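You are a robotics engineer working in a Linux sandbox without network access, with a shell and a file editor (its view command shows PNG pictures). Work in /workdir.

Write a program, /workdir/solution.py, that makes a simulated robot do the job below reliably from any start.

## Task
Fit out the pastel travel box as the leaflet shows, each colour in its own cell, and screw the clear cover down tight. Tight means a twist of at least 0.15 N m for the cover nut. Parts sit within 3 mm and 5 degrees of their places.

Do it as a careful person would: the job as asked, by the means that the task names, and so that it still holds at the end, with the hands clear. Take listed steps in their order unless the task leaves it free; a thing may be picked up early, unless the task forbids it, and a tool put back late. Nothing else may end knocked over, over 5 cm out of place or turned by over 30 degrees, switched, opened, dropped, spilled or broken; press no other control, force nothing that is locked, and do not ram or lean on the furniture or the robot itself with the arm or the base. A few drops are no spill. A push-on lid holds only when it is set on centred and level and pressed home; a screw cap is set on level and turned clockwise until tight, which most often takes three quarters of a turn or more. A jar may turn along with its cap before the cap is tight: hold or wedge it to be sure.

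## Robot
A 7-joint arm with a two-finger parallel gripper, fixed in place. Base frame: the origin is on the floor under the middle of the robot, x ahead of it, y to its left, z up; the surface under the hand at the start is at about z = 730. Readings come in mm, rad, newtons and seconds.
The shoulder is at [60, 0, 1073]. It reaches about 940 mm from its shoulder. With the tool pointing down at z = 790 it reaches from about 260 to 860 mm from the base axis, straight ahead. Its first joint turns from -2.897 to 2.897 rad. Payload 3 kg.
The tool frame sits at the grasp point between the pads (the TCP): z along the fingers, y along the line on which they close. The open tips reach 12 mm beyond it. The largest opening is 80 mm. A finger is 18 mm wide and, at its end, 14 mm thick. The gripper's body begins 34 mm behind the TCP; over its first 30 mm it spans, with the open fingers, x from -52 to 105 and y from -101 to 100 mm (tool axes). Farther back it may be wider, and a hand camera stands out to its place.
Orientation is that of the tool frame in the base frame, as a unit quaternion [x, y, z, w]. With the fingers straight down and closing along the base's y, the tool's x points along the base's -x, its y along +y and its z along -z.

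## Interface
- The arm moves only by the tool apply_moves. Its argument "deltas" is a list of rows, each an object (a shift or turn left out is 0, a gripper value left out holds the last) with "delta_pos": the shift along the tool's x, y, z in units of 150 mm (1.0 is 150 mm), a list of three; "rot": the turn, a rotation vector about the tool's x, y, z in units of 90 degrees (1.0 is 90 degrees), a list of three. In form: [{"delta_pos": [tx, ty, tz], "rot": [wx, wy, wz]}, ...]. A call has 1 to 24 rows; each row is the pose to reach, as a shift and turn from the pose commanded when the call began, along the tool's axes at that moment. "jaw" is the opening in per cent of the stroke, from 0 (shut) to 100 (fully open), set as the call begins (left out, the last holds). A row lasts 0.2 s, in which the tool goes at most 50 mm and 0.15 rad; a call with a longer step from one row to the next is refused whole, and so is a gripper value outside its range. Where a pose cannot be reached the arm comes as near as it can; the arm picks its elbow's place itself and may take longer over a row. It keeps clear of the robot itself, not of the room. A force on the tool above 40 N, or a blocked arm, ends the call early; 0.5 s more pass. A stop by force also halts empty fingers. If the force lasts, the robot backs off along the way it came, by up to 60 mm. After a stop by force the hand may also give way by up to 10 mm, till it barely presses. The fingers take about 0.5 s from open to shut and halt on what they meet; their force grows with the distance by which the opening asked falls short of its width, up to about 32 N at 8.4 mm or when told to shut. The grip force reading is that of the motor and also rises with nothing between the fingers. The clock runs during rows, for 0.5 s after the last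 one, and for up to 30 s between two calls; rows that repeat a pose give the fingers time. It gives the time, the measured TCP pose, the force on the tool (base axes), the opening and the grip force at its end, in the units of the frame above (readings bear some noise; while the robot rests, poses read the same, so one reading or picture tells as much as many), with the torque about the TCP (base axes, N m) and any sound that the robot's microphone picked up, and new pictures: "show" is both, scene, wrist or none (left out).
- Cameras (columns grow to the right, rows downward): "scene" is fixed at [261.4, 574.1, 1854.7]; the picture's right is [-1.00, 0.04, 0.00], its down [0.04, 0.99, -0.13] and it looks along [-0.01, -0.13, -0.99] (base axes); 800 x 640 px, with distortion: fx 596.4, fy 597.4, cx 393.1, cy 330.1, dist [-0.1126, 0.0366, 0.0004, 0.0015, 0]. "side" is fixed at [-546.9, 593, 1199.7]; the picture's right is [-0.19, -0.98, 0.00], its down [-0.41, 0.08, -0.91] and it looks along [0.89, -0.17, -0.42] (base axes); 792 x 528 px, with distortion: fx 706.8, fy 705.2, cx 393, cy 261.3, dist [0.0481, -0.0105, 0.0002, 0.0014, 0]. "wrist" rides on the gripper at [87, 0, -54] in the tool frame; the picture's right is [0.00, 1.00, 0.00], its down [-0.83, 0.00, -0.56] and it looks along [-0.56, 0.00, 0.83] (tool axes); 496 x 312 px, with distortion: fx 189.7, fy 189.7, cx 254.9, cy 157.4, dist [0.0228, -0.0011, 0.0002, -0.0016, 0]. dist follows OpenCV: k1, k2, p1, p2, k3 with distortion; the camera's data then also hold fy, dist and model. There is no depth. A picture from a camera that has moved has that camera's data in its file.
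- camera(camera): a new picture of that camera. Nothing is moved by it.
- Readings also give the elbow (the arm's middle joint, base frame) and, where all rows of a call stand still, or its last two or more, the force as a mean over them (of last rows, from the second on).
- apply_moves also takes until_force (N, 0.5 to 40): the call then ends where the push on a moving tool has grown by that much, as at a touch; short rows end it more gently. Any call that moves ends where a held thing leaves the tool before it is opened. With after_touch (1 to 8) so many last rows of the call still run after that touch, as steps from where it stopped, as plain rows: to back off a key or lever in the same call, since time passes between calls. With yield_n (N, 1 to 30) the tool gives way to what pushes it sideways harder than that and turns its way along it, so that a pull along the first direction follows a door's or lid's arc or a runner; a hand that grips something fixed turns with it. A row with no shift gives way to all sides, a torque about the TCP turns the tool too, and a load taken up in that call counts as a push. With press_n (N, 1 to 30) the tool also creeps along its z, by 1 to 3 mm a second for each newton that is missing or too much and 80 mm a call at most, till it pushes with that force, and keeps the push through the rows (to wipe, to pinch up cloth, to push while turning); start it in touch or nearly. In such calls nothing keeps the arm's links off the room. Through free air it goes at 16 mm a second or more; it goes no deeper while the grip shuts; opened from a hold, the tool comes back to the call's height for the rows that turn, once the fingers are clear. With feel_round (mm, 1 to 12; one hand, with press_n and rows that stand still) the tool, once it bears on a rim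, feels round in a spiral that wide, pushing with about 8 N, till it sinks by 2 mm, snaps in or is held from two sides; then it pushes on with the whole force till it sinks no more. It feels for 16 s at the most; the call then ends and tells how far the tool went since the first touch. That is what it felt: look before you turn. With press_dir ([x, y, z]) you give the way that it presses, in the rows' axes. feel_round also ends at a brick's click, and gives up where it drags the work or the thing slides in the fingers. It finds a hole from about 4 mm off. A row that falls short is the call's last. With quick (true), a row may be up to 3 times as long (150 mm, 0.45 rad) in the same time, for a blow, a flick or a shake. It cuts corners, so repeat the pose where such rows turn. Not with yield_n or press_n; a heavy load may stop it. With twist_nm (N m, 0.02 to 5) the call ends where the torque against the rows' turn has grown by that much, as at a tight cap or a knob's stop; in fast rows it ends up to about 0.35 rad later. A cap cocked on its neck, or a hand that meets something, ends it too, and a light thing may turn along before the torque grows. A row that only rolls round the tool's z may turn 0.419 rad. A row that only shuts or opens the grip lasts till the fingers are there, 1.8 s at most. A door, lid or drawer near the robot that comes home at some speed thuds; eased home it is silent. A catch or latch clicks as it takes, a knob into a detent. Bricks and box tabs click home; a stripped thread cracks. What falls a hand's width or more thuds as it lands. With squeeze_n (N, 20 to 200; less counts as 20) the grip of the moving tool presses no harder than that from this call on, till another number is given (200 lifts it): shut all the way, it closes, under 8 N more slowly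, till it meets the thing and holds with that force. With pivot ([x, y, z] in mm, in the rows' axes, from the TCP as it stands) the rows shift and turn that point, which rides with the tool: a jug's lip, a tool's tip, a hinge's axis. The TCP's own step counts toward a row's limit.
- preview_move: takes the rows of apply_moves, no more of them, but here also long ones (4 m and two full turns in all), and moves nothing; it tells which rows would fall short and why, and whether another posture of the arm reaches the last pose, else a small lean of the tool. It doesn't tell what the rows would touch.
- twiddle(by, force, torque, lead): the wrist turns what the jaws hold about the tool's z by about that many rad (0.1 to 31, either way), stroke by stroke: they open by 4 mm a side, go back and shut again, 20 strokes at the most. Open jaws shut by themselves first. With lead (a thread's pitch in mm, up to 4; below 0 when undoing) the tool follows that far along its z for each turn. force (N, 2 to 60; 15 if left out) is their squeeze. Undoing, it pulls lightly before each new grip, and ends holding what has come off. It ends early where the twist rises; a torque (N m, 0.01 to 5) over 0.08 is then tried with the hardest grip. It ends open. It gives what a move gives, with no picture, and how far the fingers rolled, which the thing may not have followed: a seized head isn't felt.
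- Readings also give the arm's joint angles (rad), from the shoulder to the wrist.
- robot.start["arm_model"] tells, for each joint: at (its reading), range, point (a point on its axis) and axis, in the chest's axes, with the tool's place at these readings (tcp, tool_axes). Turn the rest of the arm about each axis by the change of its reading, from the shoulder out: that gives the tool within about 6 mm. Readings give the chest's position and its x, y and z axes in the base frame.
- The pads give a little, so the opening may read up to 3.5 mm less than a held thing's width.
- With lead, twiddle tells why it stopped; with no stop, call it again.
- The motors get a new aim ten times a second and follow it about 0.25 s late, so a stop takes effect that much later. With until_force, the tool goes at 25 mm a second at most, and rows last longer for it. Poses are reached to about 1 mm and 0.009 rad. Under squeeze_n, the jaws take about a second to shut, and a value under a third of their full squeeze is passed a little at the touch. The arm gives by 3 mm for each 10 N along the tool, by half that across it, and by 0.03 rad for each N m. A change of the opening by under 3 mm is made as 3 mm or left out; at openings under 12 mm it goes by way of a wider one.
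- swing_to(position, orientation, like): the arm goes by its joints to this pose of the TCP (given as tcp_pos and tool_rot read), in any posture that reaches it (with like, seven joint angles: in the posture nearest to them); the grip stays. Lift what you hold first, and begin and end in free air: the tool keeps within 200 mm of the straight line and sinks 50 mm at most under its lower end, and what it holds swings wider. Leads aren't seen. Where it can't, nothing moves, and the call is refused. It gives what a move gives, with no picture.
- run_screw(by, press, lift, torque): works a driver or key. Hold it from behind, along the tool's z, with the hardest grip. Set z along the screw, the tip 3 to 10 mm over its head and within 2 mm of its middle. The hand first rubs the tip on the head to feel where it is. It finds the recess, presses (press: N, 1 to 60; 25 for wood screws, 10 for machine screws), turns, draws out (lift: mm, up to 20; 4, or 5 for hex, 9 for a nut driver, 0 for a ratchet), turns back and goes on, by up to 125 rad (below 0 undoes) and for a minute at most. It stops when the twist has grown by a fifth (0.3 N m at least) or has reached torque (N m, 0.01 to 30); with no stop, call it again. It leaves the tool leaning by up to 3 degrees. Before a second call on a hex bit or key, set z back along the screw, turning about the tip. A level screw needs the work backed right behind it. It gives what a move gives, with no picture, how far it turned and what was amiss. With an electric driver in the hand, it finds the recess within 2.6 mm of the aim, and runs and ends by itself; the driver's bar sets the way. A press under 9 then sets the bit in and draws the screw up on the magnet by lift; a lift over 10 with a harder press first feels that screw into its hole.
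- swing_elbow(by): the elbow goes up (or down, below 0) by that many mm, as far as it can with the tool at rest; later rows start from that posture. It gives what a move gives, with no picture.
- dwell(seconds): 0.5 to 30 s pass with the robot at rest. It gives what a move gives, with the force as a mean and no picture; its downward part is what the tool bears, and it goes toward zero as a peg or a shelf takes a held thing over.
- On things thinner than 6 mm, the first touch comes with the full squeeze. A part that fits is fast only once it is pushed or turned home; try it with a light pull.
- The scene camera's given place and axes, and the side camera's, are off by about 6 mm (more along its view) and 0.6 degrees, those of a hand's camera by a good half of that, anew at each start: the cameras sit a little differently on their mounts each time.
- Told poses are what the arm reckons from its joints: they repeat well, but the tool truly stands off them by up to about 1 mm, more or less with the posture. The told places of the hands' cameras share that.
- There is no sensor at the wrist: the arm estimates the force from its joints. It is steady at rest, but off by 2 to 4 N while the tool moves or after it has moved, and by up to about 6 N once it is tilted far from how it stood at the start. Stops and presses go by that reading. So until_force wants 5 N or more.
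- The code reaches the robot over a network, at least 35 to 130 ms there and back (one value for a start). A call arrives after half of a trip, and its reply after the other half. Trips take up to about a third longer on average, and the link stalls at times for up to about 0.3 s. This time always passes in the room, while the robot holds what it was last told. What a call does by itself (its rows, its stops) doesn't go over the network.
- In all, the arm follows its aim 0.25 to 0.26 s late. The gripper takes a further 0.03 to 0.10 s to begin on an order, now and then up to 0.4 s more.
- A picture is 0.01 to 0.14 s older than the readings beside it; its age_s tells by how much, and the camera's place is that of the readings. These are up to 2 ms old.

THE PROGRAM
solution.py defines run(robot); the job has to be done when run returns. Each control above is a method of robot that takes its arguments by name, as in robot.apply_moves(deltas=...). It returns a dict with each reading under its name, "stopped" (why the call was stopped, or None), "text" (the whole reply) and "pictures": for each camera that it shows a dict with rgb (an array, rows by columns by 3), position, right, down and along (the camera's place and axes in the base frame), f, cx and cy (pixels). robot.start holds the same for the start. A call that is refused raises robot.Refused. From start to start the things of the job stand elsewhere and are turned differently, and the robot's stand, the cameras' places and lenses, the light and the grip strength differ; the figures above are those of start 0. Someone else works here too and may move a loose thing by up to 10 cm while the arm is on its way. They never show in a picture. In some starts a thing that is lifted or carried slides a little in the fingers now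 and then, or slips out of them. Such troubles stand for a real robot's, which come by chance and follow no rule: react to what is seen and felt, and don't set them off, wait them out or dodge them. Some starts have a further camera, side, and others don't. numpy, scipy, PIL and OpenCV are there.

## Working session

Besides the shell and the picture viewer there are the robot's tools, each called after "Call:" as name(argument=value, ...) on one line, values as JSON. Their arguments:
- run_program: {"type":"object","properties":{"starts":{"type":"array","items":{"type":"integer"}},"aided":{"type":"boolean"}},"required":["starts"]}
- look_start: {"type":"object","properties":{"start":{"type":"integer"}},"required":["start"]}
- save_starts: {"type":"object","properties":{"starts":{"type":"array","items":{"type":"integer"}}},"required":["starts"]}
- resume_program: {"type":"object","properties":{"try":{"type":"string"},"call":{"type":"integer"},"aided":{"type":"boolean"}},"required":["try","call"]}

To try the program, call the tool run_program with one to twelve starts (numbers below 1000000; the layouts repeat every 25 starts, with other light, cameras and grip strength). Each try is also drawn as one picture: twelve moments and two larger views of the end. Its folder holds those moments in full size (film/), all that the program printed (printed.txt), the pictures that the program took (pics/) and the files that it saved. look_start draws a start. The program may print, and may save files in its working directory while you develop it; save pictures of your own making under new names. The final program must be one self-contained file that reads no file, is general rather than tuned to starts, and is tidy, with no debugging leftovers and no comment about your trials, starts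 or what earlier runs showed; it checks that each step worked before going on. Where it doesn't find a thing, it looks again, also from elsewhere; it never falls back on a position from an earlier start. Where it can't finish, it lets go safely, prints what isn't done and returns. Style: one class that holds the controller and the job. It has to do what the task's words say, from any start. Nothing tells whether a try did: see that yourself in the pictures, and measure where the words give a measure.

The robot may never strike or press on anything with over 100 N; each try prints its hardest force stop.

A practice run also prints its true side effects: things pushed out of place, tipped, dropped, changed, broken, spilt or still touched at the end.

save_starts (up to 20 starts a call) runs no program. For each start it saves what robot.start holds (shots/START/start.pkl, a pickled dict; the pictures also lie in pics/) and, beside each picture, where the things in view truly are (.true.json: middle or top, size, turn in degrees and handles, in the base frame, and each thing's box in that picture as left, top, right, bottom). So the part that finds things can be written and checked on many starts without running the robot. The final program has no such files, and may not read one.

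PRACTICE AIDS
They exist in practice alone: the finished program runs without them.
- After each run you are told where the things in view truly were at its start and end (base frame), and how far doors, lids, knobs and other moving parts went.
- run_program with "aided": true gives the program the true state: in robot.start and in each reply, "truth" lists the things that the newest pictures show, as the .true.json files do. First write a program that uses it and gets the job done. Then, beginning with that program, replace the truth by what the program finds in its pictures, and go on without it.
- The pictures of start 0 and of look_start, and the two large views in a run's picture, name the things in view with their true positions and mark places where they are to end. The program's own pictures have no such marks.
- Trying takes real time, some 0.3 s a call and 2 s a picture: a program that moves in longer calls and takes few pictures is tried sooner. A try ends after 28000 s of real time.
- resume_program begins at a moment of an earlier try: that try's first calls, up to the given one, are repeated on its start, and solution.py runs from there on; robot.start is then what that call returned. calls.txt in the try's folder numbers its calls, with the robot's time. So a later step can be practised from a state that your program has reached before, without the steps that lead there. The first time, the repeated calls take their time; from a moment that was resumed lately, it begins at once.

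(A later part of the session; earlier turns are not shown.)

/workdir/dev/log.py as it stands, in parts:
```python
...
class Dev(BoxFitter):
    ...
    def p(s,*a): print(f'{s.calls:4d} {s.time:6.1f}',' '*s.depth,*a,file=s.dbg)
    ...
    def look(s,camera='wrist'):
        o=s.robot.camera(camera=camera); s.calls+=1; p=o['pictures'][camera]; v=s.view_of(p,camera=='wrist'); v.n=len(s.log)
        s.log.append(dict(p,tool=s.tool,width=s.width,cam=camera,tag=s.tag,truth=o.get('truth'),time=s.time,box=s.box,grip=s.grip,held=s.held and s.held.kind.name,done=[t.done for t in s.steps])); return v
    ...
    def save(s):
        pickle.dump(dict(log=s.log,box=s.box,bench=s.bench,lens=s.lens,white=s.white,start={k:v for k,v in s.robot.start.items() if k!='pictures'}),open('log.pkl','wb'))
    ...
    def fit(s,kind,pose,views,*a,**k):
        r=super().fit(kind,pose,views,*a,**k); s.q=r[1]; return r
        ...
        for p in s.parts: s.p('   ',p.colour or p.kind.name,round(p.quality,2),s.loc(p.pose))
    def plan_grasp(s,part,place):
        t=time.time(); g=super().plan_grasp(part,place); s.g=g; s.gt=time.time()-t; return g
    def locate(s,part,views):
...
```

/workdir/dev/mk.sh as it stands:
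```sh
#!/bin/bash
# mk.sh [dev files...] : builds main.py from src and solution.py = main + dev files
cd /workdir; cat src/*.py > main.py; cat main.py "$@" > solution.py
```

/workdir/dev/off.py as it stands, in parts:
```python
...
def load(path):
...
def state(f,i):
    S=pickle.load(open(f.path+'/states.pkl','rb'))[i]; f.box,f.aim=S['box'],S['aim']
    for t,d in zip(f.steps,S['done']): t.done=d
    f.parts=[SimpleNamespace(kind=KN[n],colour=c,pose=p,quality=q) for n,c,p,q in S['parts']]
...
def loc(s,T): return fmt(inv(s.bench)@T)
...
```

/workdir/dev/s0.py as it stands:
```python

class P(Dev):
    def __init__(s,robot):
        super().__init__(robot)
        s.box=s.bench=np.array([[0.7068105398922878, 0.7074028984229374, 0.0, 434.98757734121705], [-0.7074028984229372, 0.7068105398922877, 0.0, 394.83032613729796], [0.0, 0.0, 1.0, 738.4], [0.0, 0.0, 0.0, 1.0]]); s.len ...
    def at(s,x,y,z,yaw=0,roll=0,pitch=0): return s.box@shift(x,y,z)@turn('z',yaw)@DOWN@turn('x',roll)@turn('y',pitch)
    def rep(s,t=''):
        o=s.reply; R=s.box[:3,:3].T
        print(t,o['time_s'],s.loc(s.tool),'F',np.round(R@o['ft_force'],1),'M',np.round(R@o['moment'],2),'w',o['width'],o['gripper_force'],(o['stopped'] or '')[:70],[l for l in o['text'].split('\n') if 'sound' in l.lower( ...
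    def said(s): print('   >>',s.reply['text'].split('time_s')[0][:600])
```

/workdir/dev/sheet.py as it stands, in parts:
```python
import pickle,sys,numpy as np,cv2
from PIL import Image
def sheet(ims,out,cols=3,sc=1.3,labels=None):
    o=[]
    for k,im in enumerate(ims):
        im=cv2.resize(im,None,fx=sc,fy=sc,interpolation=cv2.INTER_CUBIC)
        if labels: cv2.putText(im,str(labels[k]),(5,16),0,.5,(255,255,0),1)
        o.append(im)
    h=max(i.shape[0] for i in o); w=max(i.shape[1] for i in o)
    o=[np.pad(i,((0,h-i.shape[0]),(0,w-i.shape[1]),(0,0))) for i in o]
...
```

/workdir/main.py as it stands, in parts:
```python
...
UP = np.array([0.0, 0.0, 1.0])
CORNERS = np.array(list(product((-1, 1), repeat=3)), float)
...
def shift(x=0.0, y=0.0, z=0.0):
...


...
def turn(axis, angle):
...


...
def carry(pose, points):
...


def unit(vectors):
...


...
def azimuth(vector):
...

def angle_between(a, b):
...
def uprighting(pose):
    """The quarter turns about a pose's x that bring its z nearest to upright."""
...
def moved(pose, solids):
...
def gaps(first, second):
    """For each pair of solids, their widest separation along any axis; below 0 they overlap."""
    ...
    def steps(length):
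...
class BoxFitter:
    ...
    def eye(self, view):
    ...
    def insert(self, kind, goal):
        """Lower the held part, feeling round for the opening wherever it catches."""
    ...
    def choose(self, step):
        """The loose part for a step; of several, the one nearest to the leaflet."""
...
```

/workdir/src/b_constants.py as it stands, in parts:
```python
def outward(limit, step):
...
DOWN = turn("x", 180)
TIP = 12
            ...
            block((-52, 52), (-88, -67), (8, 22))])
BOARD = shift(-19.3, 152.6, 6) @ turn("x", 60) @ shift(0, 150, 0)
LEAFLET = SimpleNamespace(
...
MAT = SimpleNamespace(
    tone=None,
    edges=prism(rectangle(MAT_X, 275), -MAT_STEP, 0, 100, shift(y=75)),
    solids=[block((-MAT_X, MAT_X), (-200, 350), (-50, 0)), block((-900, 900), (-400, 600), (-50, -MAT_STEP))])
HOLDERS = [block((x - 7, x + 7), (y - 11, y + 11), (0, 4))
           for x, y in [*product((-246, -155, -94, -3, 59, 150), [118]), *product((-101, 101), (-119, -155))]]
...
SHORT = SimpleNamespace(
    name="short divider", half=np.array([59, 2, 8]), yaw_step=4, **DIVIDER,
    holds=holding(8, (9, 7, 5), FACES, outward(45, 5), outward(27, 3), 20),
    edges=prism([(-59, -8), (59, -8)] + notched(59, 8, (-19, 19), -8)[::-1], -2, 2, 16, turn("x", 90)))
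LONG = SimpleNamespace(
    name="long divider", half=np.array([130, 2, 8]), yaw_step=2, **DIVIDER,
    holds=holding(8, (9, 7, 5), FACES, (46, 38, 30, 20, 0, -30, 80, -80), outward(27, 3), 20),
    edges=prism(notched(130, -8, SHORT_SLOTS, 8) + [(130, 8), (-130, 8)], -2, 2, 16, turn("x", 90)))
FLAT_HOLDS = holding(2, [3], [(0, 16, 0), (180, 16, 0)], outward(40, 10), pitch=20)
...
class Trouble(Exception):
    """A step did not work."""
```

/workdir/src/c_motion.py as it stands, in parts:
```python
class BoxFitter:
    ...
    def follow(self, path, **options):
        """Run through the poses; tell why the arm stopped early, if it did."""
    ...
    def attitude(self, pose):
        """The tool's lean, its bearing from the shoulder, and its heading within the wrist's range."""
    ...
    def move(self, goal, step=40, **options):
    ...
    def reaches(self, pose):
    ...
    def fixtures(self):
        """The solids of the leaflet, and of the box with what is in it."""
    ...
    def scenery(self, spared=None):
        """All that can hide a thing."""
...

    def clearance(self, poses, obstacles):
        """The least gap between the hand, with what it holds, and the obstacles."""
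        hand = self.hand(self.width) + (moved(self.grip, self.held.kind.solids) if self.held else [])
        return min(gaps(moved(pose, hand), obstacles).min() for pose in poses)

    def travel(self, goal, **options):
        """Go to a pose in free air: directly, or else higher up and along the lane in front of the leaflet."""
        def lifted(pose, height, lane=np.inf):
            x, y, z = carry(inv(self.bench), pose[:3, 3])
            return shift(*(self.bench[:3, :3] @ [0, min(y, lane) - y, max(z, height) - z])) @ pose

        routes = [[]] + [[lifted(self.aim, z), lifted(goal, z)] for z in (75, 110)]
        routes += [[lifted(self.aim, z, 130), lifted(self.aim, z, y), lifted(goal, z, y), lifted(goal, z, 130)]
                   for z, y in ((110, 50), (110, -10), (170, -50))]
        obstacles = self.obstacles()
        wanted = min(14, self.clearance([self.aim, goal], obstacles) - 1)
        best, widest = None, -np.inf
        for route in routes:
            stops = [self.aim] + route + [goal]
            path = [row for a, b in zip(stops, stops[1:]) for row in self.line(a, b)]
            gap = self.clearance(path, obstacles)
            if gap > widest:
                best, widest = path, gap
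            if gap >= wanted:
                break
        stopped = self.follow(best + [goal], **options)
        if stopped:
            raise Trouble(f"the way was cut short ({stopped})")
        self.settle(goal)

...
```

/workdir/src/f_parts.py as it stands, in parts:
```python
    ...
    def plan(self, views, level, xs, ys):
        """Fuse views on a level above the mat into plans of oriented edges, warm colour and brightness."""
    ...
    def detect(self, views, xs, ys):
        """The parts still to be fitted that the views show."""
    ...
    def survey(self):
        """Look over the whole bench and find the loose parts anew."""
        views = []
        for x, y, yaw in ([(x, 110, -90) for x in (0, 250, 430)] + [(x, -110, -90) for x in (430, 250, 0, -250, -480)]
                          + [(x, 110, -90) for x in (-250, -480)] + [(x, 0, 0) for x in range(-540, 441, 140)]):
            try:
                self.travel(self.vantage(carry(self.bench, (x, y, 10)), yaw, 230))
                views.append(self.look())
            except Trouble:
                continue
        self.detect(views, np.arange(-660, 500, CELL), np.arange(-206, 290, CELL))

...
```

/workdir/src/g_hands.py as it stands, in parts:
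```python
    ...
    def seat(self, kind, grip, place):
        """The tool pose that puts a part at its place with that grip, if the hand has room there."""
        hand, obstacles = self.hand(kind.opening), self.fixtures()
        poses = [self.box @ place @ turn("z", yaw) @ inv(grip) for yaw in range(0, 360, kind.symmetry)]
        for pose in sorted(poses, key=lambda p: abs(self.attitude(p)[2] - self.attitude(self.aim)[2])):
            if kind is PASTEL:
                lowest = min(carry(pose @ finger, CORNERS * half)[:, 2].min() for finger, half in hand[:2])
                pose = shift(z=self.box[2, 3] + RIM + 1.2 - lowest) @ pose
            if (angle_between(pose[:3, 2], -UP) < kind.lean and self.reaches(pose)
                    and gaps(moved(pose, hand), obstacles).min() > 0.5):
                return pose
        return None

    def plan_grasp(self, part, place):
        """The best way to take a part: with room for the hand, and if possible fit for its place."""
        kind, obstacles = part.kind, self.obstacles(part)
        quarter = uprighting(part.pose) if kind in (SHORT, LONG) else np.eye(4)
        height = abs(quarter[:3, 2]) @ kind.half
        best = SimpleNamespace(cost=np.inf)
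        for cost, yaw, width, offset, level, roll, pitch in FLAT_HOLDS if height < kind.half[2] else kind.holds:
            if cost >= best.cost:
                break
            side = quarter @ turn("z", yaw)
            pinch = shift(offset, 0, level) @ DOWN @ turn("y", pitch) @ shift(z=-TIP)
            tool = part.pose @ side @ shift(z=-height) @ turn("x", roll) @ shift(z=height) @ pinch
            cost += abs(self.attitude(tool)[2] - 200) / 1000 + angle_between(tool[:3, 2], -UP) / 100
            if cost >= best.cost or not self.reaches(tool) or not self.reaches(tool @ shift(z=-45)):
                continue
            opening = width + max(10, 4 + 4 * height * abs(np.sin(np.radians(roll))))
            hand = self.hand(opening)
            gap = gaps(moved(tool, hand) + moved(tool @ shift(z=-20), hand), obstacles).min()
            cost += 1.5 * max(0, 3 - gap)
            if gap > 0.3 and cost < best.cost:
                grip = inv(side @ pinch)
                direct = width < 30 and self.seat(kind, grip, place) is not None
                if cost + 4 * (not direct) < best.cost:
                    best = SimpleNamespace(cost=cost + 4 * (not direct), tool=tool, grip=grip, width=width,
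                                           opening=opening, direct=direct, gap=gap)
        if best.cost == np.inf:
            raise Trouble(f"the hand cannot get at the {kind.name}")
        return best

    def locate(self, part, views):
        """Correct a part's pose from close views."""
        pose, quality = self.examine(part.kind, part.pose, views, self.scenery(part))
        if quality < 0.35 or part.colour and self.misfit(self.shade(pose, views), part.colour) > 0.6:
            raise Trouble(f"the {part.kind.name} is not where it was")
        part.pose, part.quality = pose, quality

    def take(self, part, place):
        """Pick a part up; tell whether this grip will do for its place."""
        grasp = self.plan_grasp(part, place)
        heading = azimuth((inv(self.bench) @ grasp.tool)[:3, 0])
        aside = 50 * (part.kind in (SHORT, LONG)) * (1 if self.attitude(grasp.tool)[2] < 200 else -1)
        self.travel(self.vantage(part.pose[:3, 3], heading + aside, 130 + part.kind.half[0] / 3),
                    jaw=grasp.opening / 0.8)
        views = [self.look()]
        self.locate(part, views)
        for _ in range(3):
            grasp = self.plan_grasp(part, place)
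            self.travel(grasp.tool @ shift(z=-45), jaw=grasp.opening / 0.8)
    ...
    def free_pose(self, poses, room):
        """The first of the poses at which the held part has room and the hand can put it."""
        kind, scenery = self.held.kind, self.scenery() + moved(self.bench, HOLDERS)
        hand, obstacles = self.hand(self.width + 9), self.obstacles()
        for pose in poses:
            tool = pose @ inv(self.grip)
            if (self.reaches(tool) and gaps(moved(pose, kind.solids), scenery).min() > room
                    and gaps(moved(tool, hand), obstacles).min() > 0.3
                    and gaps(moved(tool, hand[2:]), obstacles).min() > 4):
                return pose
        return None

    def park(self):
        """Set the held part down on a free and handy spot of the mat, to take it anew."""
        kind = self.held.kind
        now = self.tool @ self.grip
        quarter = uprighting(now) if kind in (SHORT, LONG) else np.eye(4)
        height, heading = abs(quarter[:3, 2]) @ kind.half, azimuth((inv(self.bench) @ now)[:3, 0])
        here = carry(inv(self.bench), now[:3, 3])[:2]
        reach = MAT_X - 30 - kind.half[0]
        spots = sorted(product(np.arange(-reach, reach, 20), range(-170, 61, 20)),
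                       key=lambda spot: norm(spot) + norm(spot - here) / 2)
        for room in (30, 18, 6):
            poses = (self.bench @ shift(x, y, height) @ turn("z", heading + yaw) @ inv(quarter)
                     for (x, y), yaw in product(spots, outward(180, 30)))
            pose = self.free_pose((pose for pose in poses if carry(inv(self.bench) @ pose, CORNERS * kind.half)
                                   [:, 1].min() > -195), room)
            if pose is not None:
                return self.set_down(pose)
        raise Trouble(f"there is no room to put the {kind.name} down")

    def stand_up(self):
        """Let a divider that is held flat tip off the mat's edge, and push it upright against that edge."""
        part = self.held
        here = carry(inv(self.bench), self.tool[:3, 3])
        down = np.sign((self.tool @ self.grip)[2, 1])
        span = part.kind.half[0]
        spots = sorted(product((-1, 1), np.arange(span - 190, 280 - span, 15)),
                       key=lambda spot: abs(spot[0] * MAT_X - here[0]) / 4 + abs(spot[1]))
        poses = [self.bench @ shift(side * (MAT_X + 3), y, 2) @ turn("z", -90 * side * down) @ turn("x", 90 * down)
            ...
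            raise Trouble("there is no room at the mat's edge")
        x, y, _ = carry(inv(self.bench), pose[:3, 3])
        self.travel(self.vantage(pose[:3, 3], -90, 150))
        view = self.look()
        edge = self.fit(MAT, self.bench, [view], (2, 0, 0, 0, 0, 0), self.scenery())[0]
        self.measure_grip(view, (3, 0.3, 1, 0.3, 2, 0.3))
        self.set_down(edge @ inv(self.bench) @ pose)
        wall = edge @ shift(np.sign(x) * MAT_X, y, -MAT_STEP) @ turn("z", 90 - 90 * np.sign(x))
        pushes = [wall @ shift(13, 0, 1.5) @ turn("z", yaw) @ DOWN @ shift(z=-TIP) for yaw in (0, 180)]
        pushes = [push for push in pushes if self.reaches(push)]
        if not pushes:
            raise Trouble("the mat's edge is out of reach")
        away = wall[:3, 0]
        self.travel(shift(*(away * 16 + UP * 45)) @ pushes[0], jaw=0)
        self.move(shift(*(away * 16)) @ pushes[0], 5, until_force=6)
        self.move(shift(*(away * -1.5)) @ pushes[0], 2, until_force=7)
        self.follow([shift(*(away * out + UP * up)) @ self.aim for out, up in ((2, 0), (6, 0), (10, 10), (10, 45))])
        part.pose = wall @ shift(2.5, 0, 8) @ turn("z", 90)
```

```bash
cd /workdir && cat > dev/ed.py <<'E'
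def sub(path,old,new,n=1):
    path='/workdir/'+path; s=open(path).read(); assert old in s,(path,old); open(path,'w').write(s.replace(old,new) if n==0 else s.replace(old,new,n))
def between(path,a,b,new):
    path='/workdir/'+path; s=open(path).read(); i=s.index(a); j=s.index(b,i+1) if b else len(s); open(path,'w').write(s[:i]+new+s[j:])
E
cd dev && python - <<'E'
from ed import *
sub('src/b_constants.py','shift(-19.3, 152.6, 6)','shift(-21, 152.4, 6)')
sub('src/f_parts.py','''        self.detect(views, np.arange''','''        self.bench, _ = self.fit(MAT, self.bench, views, (2, 1, 0, 0, 0, 0.3), self.fixtures(), 20)
        self.detect(views, np.arange''')
sub('src/c_motion.py','''    def clearance(''','''    def room(self, poses, opening, obstacles):
        """The empty hand's least gap to the obstacles; that of its body counts for less than that of the tips."""
        hand = self.hand(opening)
        least = np.min([gaps(moved(pose, hand), obstacles).min(1) for pose in poses], 0)
        return min(least[:2].min(), least[2:].min() - 1.5)

    def clearance(''')
g='src/g_hands.py'
between(g,'    def plan_grasp(','    def locate(','''    def plan_grasp(self, part, place, dearest=np.inf):
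        """The best way to take a part: with room for the hand, and if possible fit for its place."""
        kind, obstacles = part.kind, self.obstacles(part)
        obstacles = [solid for solid, gap in zip(obstacles, gaps([(part.pose, kind.half)], obstacles)[0]) if gap < 130]
        quarter = uprighting(part.pose) if kind in (SHORT, LONG) else np.eye(4)
        height, best = abs(quarter[:3, 2]) @ kind.half, None
        for cost, yaw, width, offset, level, roll, pitch in FLAT_HOLDS if height < kind.half[2] else kind.holds:
            if cost >= dearest:
                break
            side = quarter @ turn("z", yaw)
            pinch = shift(offset, 0, level) @ DOWN @ turn("y", pitch) @ shift(z=-TIP)
            tool = part.pose @ side @ shift(z=-height) @ turn("x", roll) @ shift(z=height) @ pinch
            cost += abs(self.attitude(tool)[2] - 200) / 1000 + angle_between(tool[:3, 2], -UP) / 100
            opening = width + max(10, 4 + 4 * height * abs(np.sin(np.radians(roll))))
            if cost >= dearest or not self.reaches(tool) or (gap := self.room([tool], opening, obstacles)) < 0.3:
                continue
            gap = min(gap, self.room([tool @ shift(z=-z) for z in (15, 45)], opening, obstacles))
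            cost += 1.5 * max(0, 3 - gap)
            if gap >= 0.3 and cost < dearest:
                grip = inv(side @ pinch)
                direct = width < 30 and self.seat(kind, grip, place) is not None
                cost += 4 * (not direct)
                if cost < dearest:
                    dearest, best = cost, SimpleNamespace(cost=cost, tool=tool, grip=grip, width=width,
                                                          opening=opening, direct=direct, gap=gap)
        return best

''')
sub(g,'''        grasp = self.plan_grasp(part, place)
        heading =''','''        def plan():
            found = self.plan_grasp(part, place)
            if found is None:
                raise Trouble(f"the hand cannot get at the {part.kind.name}")
            return found

        grasp = self.plan_grasp(part, place)
        if grasp is None:
            self.bring_out(part, place)
            grasp = plan()
        heading =''')
sub(g,'''            grasp = self.plan_grasp(part, place)
            self.travel(grasp''','''            grasp = plan()
            self.travel(grasp''')
sub(g,'''            if (self.reaches(tool) and gaps(moved(pose, kind.solids), scenery).min() > room
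                    and gaps(moved(tool, hand), obstacles).min() > 0.3
                    and gaps(moved(tool, hand[2:]), obstacles).min() > 4):''','''            if (self.reaches(tool) and gaps(moved(pose, kind.solids), scenery).min() > room
                    and self.room([tool], self.width + 9, obstacles) > 0.3):''')
sub(g,'''        hand, obstacles = self.hand(self.width + 9), self.obstacles()
''','''        obstacles = self.obstacles()
''')
sub(g,'''        hand, obstacles = self.hand(kind.opening), self.fixtures()
''','''        tips, obstacles = self.hand(kind.opening)[:2], self.fixtures()
''')
sub(g,"for finger, half in hand[:2])","for finger, half in tips)")
sub(g,"gaps(moved(pose, hand), obstacles).min() > 0.5):","self.room([pose], kind.opening, obstacles) > 0.5):")
between(g,'        pushes = [wall','        part.pose = wall','''        start, way = carry(wall, (20, 0, 1.5)), -17.5 * wall[:3, 0]
        pusher = self.pusher(start, way, part)
        if pusher is None:
            raise Trouble("the hand has no room at the mat's edge")
        self.shove(pusher, way)
''')
sub(g,'''    def stand_up(self):''','''    def pusher(self, point, way, part):
        """A tool pose with the shut fingers' front at a point, and room to push from there; or None."""
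        obstacles = self.obstacles(part)
        for pitch, (yaw, front) in product(outward(30, 15), ((0, 9), (180, 9), (90, 14), (270, 14))):
            pose = (shift(*(point - unit(way) * front + UP * 9 * abs(np.sin(np.radians(pitch)))))
                    @ turn("z", azimuth(way) + yaw) @ DOWN @ turn("y", pitch) @ shift(z=-TIP))
            path = [shift(*(way * t)) @ pose for t in np.linspace(0, 1, 8)]
            if all(map(self.reaches, path)) and self.room(path, 0, obstacles) > 1:
                return pose
        return None

    def shove(self, pusher, way):
        self.travel(shift(z=45) @ pusher, jaw=0)
        if self.move(pusher, 5, until_force=6) and self.tool[2, 3] > pusher[2, 3] + 3:
            raise Trouble("the fingers met something on their way down")
        self.move(shift(*way) @ pusher, 4, until_force=7)
        self.follow([shift(*(UP * up - unit(way) * back)) @ self.aim for back, up in ((2, 0), (6, 0), (8, 10), (8, 45))])

    def bring_out(self, part, place):
        """Push a part that the hand cannot get at lengthwise into the open."""
        start, half = part.pose, part.kind.half
        others = self.scenery(part) + moved(self.bench, HOLDERS)
        for distance, sign in product((60, 100, 140, 180), (1, -1)):
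            along = sign * unit(start[:3, 0] * (1, 1, 0))
            way, target = along * distance, shift(*along * distance) @ start
            if gaps([(shift(*way / 2) @ start, half + (distance / 2, 0, 0))], others).min() < 1:
                continue
            behind = start[:3, 3] - along * (half[0] + 8) + UP * (min(6, half[2]) - abs(start[2, :3]) @ half)
            pusher = self.pusher(behind, way + along * 8, part)
            part.pose = target
            if pusher is not None and self.on_table(part.kind, target) and self.plan_grasp(part, place, 2.5):
                return self.shove(pusher, way + along * 8)
            part.pose = start

    def on_table(self, kind, pose):
        x, y, _ = carry(inv(self.bench) @ pose, CORNERS * kind.half).T
        return -195 < y.min() and y.max() < 280 and -640 < x.min() and x.max() < 460

    def stand_up(self):''')
sub(g,'''            pose = self.free_pose((pose for pose in poses if carry(inv(self.bench) @ pose, CORNERS * kind.half)
                                   [:, 1].min() > -195), room)''','''            pose = self.free_pose(poses, room)''')
sub(g,'''            if (self.reaches(tool) and gaps(moved(pose, kind.solids), scenery).min() > room
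''','''            if (self.on_table(kind, pose) and self.reaches(tool) and gaps(moved(pose, kind.solids), scenery).min() > room
''')
sub('dev/log.py','''    def plan_grasp(s,part,place):
        t=time.time(); g=super().plan_grasp(part,place); s.g=g; s.gt=time.time()-t; return g''','''    def plan_grasp(s,*a):
        t=time.time(); g=super().plan_grasp(*a); s.gt=time.time()-t
        if g: s.g=g
        else: s.p('no grasp',s.loc(a[0].pose),round(s.gt,1))
        return g
    def shove(s,p,way):
        s.p('shove',s.loc(p),way@s.bench[:3,:3]); super().shove(p,way)''')
E
cd .. && dev/mk.sh dev/log.py; cat > /tmp/t.py <<'E'
import sys; sys.path.insert(0,'/workdir/dev')
from off import *
f,V=load('015_start0'); state(f,0); f.shove=lambda p,w: print('shove',loc(f,p),w@f.bench[:3,:3])
for st in f.steps:
    part=f.choose(st); t=time.time(); g=f.plan_grasp(part,st.place)
    if g is None: print(time.time()-t); f.bring_out(part,st.place); g=f.plan_grasp(part,st.place)
    print(st.colour or st.kind.name,loc(f,part.pose),loc(f,g.tool),round(g.cost,1),round(g.gap,1),g.direct,round(time.time()-t,1))
    f.parts=[p for p in f.parts if p is not part]; st.done=True
E
python /tmp/t.py
```

```text
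6.34633469581604Traceback (most recent call last):
  File "/tmp/t.py", line 7, in <module>
    print(st.colour or st.kind.name,loc(f,part.pose),loc(f,g.tool),round(g.cost,1),round(g.gap,1),g.direct,round(time.time()-t,1))
                                                           ^^^^^^
AttributeError: 'NoneType' object has no attribute 'tool'
```

```bash
cd /workdir && cat > /tmp/t2.py <<'E'
import sys; sys.path.insert(0,'/workdir/dev')
from off import *
f,V=load('015_start0'); state(f,0); st=f.steps[0]; part=f.choose(st); start,half=part.pose,part.kind.half
others=f.scenery(part)+moved(f.bench,HOLDERS)
for distance,sign in product((60,100,140,180),(1,-1)):
    along=sign*unit(start[:3,0]*(1,1,0)); way=along*distance
    G=gaps([(shift(*way / 2) @ start, half + (distance / 2, 0, 0))], others)[0]
    behind = start[:3, 3] - along * (half[0] + 8) + UP * (min(6, half[2]) - abs(start[2, :3]) @ half)
    p=f.pusher(behind,way+along*8,part); part.pose=shift(*way)@start; g=f.plan_grasp(part,st.place,4); part.pose=start
    print(distance,sign,G.min().round(1),G.argmin(),p is not None and loc(f,p),g and (g.cost,g.gap))
E
python /tmp/t2.py
```

```text
60 1 2.2 31 False None
60 -1 2.2 31 [-34.9 130.6 20.4 | -89.8 p-15.0 r0.0] None
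100 1 2.2 31 False None
100 -1 1.9 30 False (np.float64(1.8313275149291026), np.float64(2.8115950031367305))
140 1 2.2 31 False None
140 -1 1.9 30 False (np.float64(0.34802634637242624), np.float64(4.118772538503267))
180 1 2.2 31 False None
180 -1 1.9 30 False (np.float64(0.04625735231236708), np.float64(7.509488765592813))
```

```bash
cd /workdir && sed -i 's/product(outward(30, 15), ((0, 9)/product(outward(30, 5), ((0, 9)/' src/g_hands.py && sed -i 's/self.room(path, 0, obstacles) > 1:/self.room(path, 0, obstacles) > 1.2:/' src/g_hands.py && dev/mk.sh dev/log.py && python /tmp/t.py
```

```text
6.361088037490845
shove [-35.0 132.7 19.2 | -89.8 p-5.0 r0.0] [-108.    -0.4    0. ]
short divider [-216.0 133.0 8.5 | 0.2 p0.1 r0.1] [-258.1 132.8 19.3 | 0.2 p10.1 r-0.1] 1.8 2.8 True 16.6
short divider [105.2 118.7 8.5 | 0.2 p-0.0 r0.0] [95.3 111.5 22.4 | 0.2 p-0.0 r-18.0] 3.1 3.6 True 4.3
short divider [-430.5 99.9 7.1 | 171.2 p-7.2 r-2.4] [-417.3 96.4 19.8 | -8.8 p7.2 r-5.4] 0.6 5.7 True 0.0
long divider [2.1 -119.2 8.0 | 0.4 p0.0 r-0.0] [48.1 -118.9 19.1 | 0.4 p0.0 r0.0] 0.1 7.0 True 0.0
long divider [2.2 -155.4 7.8 | 0.3 p0.0 r-0.1] [48.2 -155.1 18.8 | 0.3 p0.0 r0.1] 0.1 6.8 True 0.0
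yellow [-291.5 -21.8 9.4 | 1.1 p-0.0 r0.1] [-291.5 -21.8 23.9 | 1.1 p-0.0 r-0.1] 0.0 11.9 True 0.0
orange [-324.1 -154.1 9.0 | 102.8 p-0.0 r0.0] [-324.1 -154.0 23.5 | -77.2 p0.0 r0.0] 0.0 11.5 True 0.0
red [-229.9 -174.7 9.1 | 76.4 p-0.0 r0.0] [-229.9 -174.7 23.6 | -103.6 p0.0 r0.0] 0.1 11.5 True 0.0
pink [-413.6 -31.3 9.6 | 136.7 p0.0 r0.0] [-413.6 -31.3 24.1 | -43.3 p-0.0 r0.0] 0.0 12.1 True 0.0
green [-388.2 -157.4 8.9 | 111.9 p-0.0 r0.0] [-388.1 -157.4 23.4 | -68.1 p0.0 r0.0] 0.0 11.4 True 0.0
teal [-268.3 181.7 9.2 | 131.0 p0.0 r-0.1] [-277.4 173.8 22.9 | -139.0 p-20.1 r0.0] 6.7 8.6 False 0.4
blue [-353.5 -16.8 9.4 | 97.2 p0.0 r0.0] [-353.5 -16.8 23.9 | -82.8 p-0.0 r0.0] 0.0 11.9 True 0.0
purple [-209.8 38.5 9.4 | -4.6 p-0.0 r0.0] [-209.8 38.5 23.9 | -4.6 p-0.0 r-0.0] 0.0 11.9 True 0.0
white [-268.3 -85.7 9.2 | 125.0 p-0.0 r-0.0] [-268.3 -85.7 23.7 | -55.0 p0.0 r-0.0] 0.0 11.7 True 0.0
grey [-327.9 96.1 9.1 | 119.3 p0.0 r-0.0] [-327.9 96.1 23.6 | -60.7 p-0.0 r-0.0] 0.0 11.6 True 0.0
brown [-449.8 -114.0 0.5 | 78.6 p-0.0 r0.0] [-449.8 -114.0 15.0 | -101.4 p0.0 r0.0] 0.1 3.0 True 0.0
black [-276.6 34.4 9.7 | 169.5 p-0.0 r-0.0] [-276.6 34.4 24.2 | -10.5 p0.0 r-0.0] 0.0 12.2 True 0.0
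cover [284.7 1.7 2.6 | 90.2 p0.2 r-0.0] [284.7 1.6 21.6 | -7.8 p0.0 r-0.2] 0.1 9.5 True 0.0
nut [411.0 -15.7 6.7 | 0.0 p0.0 r-0.0] [411.0 -15.7 15.0 | -110.0 p-0.0 r-0.0] 0.1 2.9 True 0.1
nut [417.5 52.3 7.1 | 0.0 p0.0 r-0.0] [417.5 52.3 15.4 | -100.0 p0.0 r-0.0] 0.0 3.4 True 0.0
```

Call:
run_program(starts=[0])

```text
start 0: the program ran to its end; ended at 282 s after 164 calls; force stops 0; side effects: none; picture: runs/018_start0/film.png
truly, at the start (base frame, mm): pastel travel box middle [429.0, 387.0, 764.0], turned -45.0 degrees; short divider middle [203.0, 771.0, 745.0], turned 126.0 degrees; short divider middle [448.0, 571.0, 747.0], turned -45.0 degrees; short divider middle [593.0, 404.0, 747.0], turned -45.0 degrees; long divider middle [327.0, 284.0, 747.0], turned -45.0 degrees; long divider middle [352.0, 310.0, 747.0], turned -45.0 degrees; jumbo pastel middle [215.0, 587.0, 748.0], turned -46.0 degrees; jumbo pastel middle [98.0, 517.0, 748.0], turned 58.0 degrees; jumbo pastel middle [150.0, 436.0, 748.0], turned 30.0 degrees; jumbo pastel middle [122.0, 667.0, 748.0], turned -89.0 degrees; jumbo pastel middle [51.0, 560.0, 748.0], turned 67.0 degrees; jumbo pastel middle [375.0, 713.0, 748.0], turned -93.0 degrees; jumbo pastel middle [175.0, 634.0, 748.0], turned 51.0 degrees; jumbo pastel middle [315.0, 571.0, 748.0], turned -49.0 degrees; jumbo pastel middle [186.0, 525.0, 748.0], turned -101.0 degrees; jumbo pastel middle [273.0, 696.0, 748.0], turned -106.0 degrees
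truly, at the end (base frame, mm): pastel travel box middle [429.0, 387.0, 764.0], turned -45.0 degrees; short divider middle [203.0, 771.0, 745.0], turned 126.0 degrees; short divider middle [428.0, 591.0, 747.0], turned -45.0 degrees; short divider middle [593.0, 404.0, 747.0], turned -45.0 degrees; long divider middle [327.0, 284.0, 747.0], turned -45.0 degrees; long divider middle [352.0, 310.0, 747.0], turned -45.0 degrees; jumbo pastel middle [215.0, 587.0, 748.0], turned -46.0 degrees; jumbo pastel middle [98.0, 517.0, 748.0], turned 58.0 degrees; jumbo pastel middle [150.0, 436.0, 748.0], turned 30.0 degrees; jumbo pastel middle [122.0, 667.0, 748.0], turned -89.0 degrees; jumbo pastel middle [51.0, 560.0, 748.0], turned 67.0 degrees; jumbo pastel middle [375.0, 713.0, 748.0], turned -93.0 degrees; jumbo pastel middle [175.0, 634.0, 748.0], turned 51.0 degrees; jumbo pastel middle [315.0, 571.0, 748.0], turned -49.0 degrees; jumbo pastel middle [186.0, 525.0, 748.0], turned -101.0 degrees; jumbo pastel middle [273.0, 696.0, 748.0], turned -106.0 degrees
the short divider is not where it was
the short divider is not where it was
the short divider is not where it was
done 0 real 236
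```

```bash
cd /workdir && grep -v '^.\{12\}     [a-z]' runs/018_start0/dbg.txt | cut -c1-170
```

```text
  27   34.7  STOP [-0.1 -0.6 21.0 | -90.0 p-0.1 r0.1] F [0.2 0.2 0.5] w 0.0 stopped in row 5: the force on the tool changed by as much as was asked; the commanded pos  
  29   36.7  box [0.0 -0.5 0.0 | 0.2 p0.0 r0.0] lens [-1.6  0.7  0.5] [ 0.1 -0.2 -0. ]
  66   74.3  survey 20 to pic 29
  66   74.3  == 0 short divider real 66
  66   74.3    no grasp [-116.8 133.9 8.6 | 0.0 p0.0 r0.1] 6.2
  66   74.3    no grasp [-56.8 134.0 8.6 | 0.0 p0.0 r0.1] 2.7
  66   74.3    no grasp [-176.8 133.9 8.6 | 0.0 p0.0 r0.1] 2.6
  66   74.3    no grasp [-16.8 134.0 8.6 | 0.0 p0.0 r0.1] 2.7
  66   74.3    shove [-35.8 132.9 19.3 | -90.0 p-5.0 r0.0] [-108.    -0.1    0. ]
  69  113.3    STOP [-72.6 132.9 19.2 | -89.8 p-4.9 r-0.1] F [ 1.8 -0.7  0. ] w 0.0 stopped in row 12: the force on the tool changed by as much as was asked; the commande
  72  117.5    locate [30] [-216.8 133.9 8.6 | 0.0 p0.0 r0.1] 0.54
  72  117.5    take [-258.9 133.8 19.4 | 0.0 p10.0 r-0.1] gap 3.5 cost 1.5 direct True t 0.8 w 14.1 
  72  117.5    TROUBLE the short divider is not where it was
  72  117.5  == recover
 112  158.1  survey 20 to pic 49
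 112  158.1  == 0 short divider real 137
 112  158.1    no grasp [-145.3 134.1 8.6 | 0.1 p0.0 r0.1] 6.4
 112  158.1    no grasp [-85.3 134.2 8.6 | 0.1 p0.0 r0.1] 2.8
 112  158.1    no grasp [-205.3 133.9 8.6 | 0.1 p0.0 r0.1] 2.5
 112  158.1    no grasp [-45.3 134.3 8.6 | 0.1 p0.0 r0.1] 2.9
 112  158.1    shove [-64.3 133.2 19.3 | -89.9 p-5.0 r0.0] [-108.    -0.2    0. ]
 115  195.8    STOP [-72.4 133.4 19.4 | -89.6 p-5.0 r0.0] F [ 1.6 -1.5  0.2] w 0.0 stopped in row 4: the force on the tool changed by as much as was asked; the commanded 
 118  199.2    locate [50] [-245.3 133.8 8.6 | 0.1 p0.0 r0.1] 0.48
 118  199.2    take [-270.3 133.8 19.5 | 0.1 p0.0 r-0.1] gap 3.4 cost 0.5 direct True t 0.0 w 14.1 
 118  199.2    TROUBLE the short divider is not where it was
 118  199.2  == recover
 158  240.9  survey 20 to pic 69
 158  240.9  == 0 short divider real 207
 158  240.9    no grasp [-145.1 134.0 8.4 | 0.1 p0.0 r0.1] 7.7
 158  240.9    no grasp [-85.1 134.1 8.4 | 0.1 p0.0 r0.1] 3.0
 158  240.9    no grasp [-205.1 133.9 8.4 | 0.1 p0.0 r0.1] 2.4
 158  240.9    no grasp [-45.1 134.2 8.4 | 0.1 p0.0 r0.1] 3.2
 158  240.9    shove [-64.1 133.1 19.2 | -89.9 p-5.0 r0.0] [-108.    -0.2    0. ]
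 161  278.5    STOP [-72.2 133.7 19.6 | -89.7 p-5.1 r0.1] F [ 2.2 -0.6 -0.9] w 0.0 stopped in row 4: the force on the tool changed by as much as was asked; the commanded 
 164  282.1    locate [70] [-245.1 133.8 8.4 | 0.1 p0.0 r0.1] 0.51
 164  282.1    take [-270.1 133.8 19.4 | 0.1 p0.0 r-0.1] gap 3.5 cost 0.5 direct True t 0.0 w 14.1 
 164  282.1    TROUBLE the short divider is not where it was
```

```bash
cd /workdir && cat > dev/x8.py <<'E'
def run(robot):
    s=P(robot)
    for x,y in ((-3,103),(-3,118),(20,103),(-101,-100),(-70,-100)):
        yaw=-90 if y>0 else -90
        s.travel(s.at(x,y,70,yaw),jaw=0); s.move(s.at(x,y,34,yaw)); s.move(s.at(x,y,8,yaw),3,until_force=5); s.rep(); s.move(s.at(x,y,70,yaw))
    s.travel(s.at(40,90,60,180,0,0),jaw=100); s.look(); s.travel(s.at(-20,60,60,0)); s.look(); s.travel(s.at(130,-119,45,0,0,-10)); s.look(); s.travel(s.at(0,-119,40,0,0,0)); s.look();s.save()
E
dev/mk.sh dev/log.py dev/s0.py dev/x8.py
```

```text
(no output)
```

Call:
run_program(starts=[0])

```text
start 0: the program ran to its end; ended at 41 s after 29 calls; force stops 0; side effects: none; picture: runs/019_start0/film.png
truly, at the start (base frame, mm): pastel travel box middle [429.0, 387.0, 764.0], turned -45.0 degrees; short divider middle [203.0, 771.0, 745.0], turned 126.0 degrees; short divider middle [448.0, 571.0, 747.0], turned -45.0 degrees; short divider middle [593.0, 404.0, 747.0], turned -45.0 degrees; long divider middle [327.0, 284.0, 747.0], turned -45.0 degrees; long divider middle [352.0, 310.0, 747.0], turned -45.0 degrees; jumbo pastel middle [215.0, 587.0, 748.0], turned -46.0 degrees; jumbo pastel middle [98.0, 517.0, 748.0], turned 58.0 degrees; jumbo pastel middle [150.0, 436.0, 748.0], turned 30.0 degrees; jumbo pastel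 middle [122.0, 667.0, 748.0], turned -89.0 degrees; jumbo pastel middle [51.0, 560.0, 748.0], turned 67.0 degrees; jumbo pastel middle [375.0, 713.0, 748.0], turned -93.0 degrees; jumbo pastel middle [175.0, 634.0, 748.0], turned 51.0 degrees; jumbo pastel middle [315.0, 571.0, 748.0], turned -49.0 degrees; jumbo pastel middle [186.0, 525.0, 748.0], turned -101.0 degrees; jumbo pastel middle [273.0, 696.0, 748.0], turned -106.0 degrees
truly, at the end (base frame, mm): pastel travel box middle [411.0, 413.0, 764.0], turned -49.0 degrees; short divider middle [203.0, 771.0, 745.0], turned 126.0 degrees; short divider middle [448.0, 571.0, 747.0], turned -45.0 degrees; short divider middle [593.0, 404.0, 747.0], turned -45.0 degrees; long divider middle [327.0, 284.0, 747.0], turned -45.0 degrees; long divider middle [352.0, 310.0, 747.0], turned -45.0 degrees; jumbo pastel middle [215.0, 587.0, 748.0], turned -46.0 degrees; jumbo pastel middle [98.0, 517.0, 748.0], turned 58.0 degrees; jumbo pastel middle [150.0, 436.0, 748.0], turned 30.0 degrees; jumbo pastel middle [122.0, 667.0, 748.0], turned -89.0 degrees; jumbo pastel middle [51.0, 560.0, 748.0], turned 67.0 degrees; jumbo pastel middle [375.0, 713.0, 748.0], turned -93.0 degrees; jumbo pastel middle [175.0, 634.0, 748.0], turned 51.0 degrees; jumbo pastel middle [313.0, 574.0, 748.0], turned -47.0 degrees; jumbo pastel middle [186.0, 525.0, 748.0], turned -101.0 degrees; jumbo pastel middle [273.0, 696.0, 748.0], turned -106.0 degrees
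 5.7 [-2.7 102.5 19.1 | -89.9 p0.1 r0.0] F [ 0.2 -1.6  0.9] M [0.1 0.  0. ] w 0.0 25.5 stopped in row 8: the force on the tool changed by as much as was aske 
 10.3 [-2.6 117.9 19.1 | -89.9 p0.1 r0.0] F [-0.7 -0.3  1.8] M [ 0.  -0.   0.1] w 0.0 24.4 stopped in row 7: the force on the tool changed by as much as was aske 
 15.7 [20.0 102.6 13.2 | -89.9 p0.1 r0.0] F [ 0.9 -1.1  0.7] M [0.1 0.1 0.1] w 0.0 24.8 stopped in row 9: the force on the tool changed by as much as was aske 
 21.5 [-100.6 -99.9 19.2 | -89.9 p0.1 r0.0] F [-0.7  0.1  1.1] M [-0.1 -0.   0.1] w 0.0 24.9 stopped in row 7: the force on the tool changed by as much as was aske 
 26.8 [-70.4 -99.6 13.1 | -89.9 p0.1 r0.0] F [-0.1 -0.5  0.5] M [-0.   0.1  0.1] w 0.0 24.4 stopped in row 9: the force on the tool changed by as much as was aske
```

```bash
cd /workdir/dev && python - <<'E'
from ed import *
sub('src/b_constants.py','(y - 11, y + 11), (0, 4))','(y - 11, y + 11), (0, 6))')
g='src/g_hands.py'
between(g,'            behind = start','            part.pose = target','''            pusher = self.pusher(start[:3, 3] - along * (half[0] + 8), way + along * 8, part)
''')
sub(g,'''                return self.shove(pusher, way + along * 8)
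''','''                part.pose = shift(*along * max(0, self.shove(pusher, way + along * 8) - 8)) @ start
                return
''')
sub(g,'''    def shove(self, pusher, way):
''','''    def shove(self, pusher, way):
        """Push with the shut fingers; give how far they got."""
''')
sub(g,'''        self.follow([shift(*(UP * up - unit(way) * back)) @ self.aim for back, up in ((2, 0), (6, 0), (8, 10), (8, 45))])
''','''        distance = (self.tool - pusher)[:3, 3] @ unit(way)
        self.follow([shift(*(UP * up - unit(way) * back)) @ self.aim for back, up in ((2, 0), (6, 0), (8, 10), (8, 45))])
        return distance
''')
sub('src/c_motion.py','''        stopped = self.follow(best + [goal], **options)
''','''        if widest < min(0, self.clearance([self.aim], obstacles) - 1):
            raise Trouble("there is no free way for the hand")
        stopped = self.follow(best + [goal], **options)
''')
sub('dev/log.py','super().shove(p,way)','return super().shove(p,way)')
E
cd .. && dev/mk.sh dev/log.py && python /tmp/t.py | head -5
```

```text
6.728480577468872
shove [-35.0 132.7 21.3 | -89.8 p-5.0 r0.0] [-148.    -0.6    0. ]Traceback (most recent call last):
  File "/tmp/t.py", line 6, in <module>
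    if g is None: print(time.time()-t); f.bring_out(part,st.place); g=f.plan_grasp(part,st.place)
                                        ~~~~~~~~~~~^^^^^^^^^^^^^^^
  File "/workdir/main.py", line 1004, in bring_out
    part.pose = shift(*along * max(0, self.shove(pusher, way + along * 8) - 8)) @ start
                                      ~~~~~~~~~~~~~~~~~~~~~~~~~~~~~~~~~~~~^~~
TypeError: unsupported operand type(s) for -: 'NoneType' and 'int'
```

Call:
run_program(starts=[0])

```text
start 0: the program ran to its end; ended at 933 s after 641 calls; force stops 0; side effects: tb nut0 is still touched; picture: runs/020_start0/film.png
truly, at the start (base frame, mm): pastel travel box middle [429.0, 387.0, 764.0], turned -45.0 degrees; short divider middle [203.0, 771.0, 745.0], turned 126.0 degrees; short divider middle [448.0, 571.0, 747.0], turned -45.0 degrees; short divider middle [593.0, 404.0, 747.0], turned -45.0 degrees; long divider middle [327.0, 284.0, 747.0], turned -45.0 degrees; long divider middle [352.0, 310.0, 747.0], turned -45.0 degrees; jumbo pastel middle [215.0, 587.0, 748.0], turned -46.0 degrees; jumbo pastel middle [98.0, 517.0, 748.0], turned 58.0 degrees; jumbo pastel middle [150.0, 436.0, 748.0], turned 30.0 degrees; jumbo pastel middle [122.0, 667.0, 748.0], turned -89.0 degrees; jumbo pastel middle [51.0, 560.0, 748.0], turned 67.0 degrees; jumbo pastel middle [375.0, 713.0, 748.0], turned -93.0 degrees; jumbo pastel middle [175.0, 634.0, 748.0], turned 51.0 degrees; jumbo pastel middle [315.0, 571.0, 748.0], turned -49.0 degrees; jumbo pastel middle [186.0, 525.0, 748.0], turned -101.0 degrees; jumbo pastel middle [273.0, 696.0, 748.0], turned -106.0 degrees
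truly, at the end (base frame, mm): pastel travel box middle [399.0, 415.0, 764.0], turned -47.0 degrees; short divider middle [450.0, 375.0, 755.0], turned 43.0 degrees; short divider middle [363.0, 468.0, 755.0], turned -137.0 degrees; short divider middle [406.0, 421.0, 755.0], turned 43.0 degrees; long divider middle [393.0, 409.0, 755.0], turned -47.0 degrees; long divider middle [420.0, 434.0, 755.0], turned -47.0 degrees; jumbo pastel middle [367.0, 519.0, 756.0], turned -47.0 degrees; jumbo pastel middle [414.0, 470.0, 756.0], turned -47.0 degrees; jumbo pastel middle [457.0, 424.0, 756.0], turned -47.0 degrees; jumbo pastel middle [501.0, 377.0, 756.0], turned 133.0 degrees; jumbo pastel middle [342.0, 490.0, 756.0], turned -47.0 degrees; jumbo pastel middle [386.0, 444.0, 756.0], turned 133.0 degrees; jumbo pastel middle [428.0, 397.0, 756.0], turned -47.0 degrees; jumbo pastel middle [471.0, 353.0, 756.0], turned -47.0 degrees; jumbo pastel middle [312.0, 467.0, 756.0], turned -47.0 degrees; jumbo pastel middle [355.0, 422.0, 756.0], turned -47.0 degrees
the box is not where it was
the nut does not go in
the nut does not go in
done 18 real 729
```

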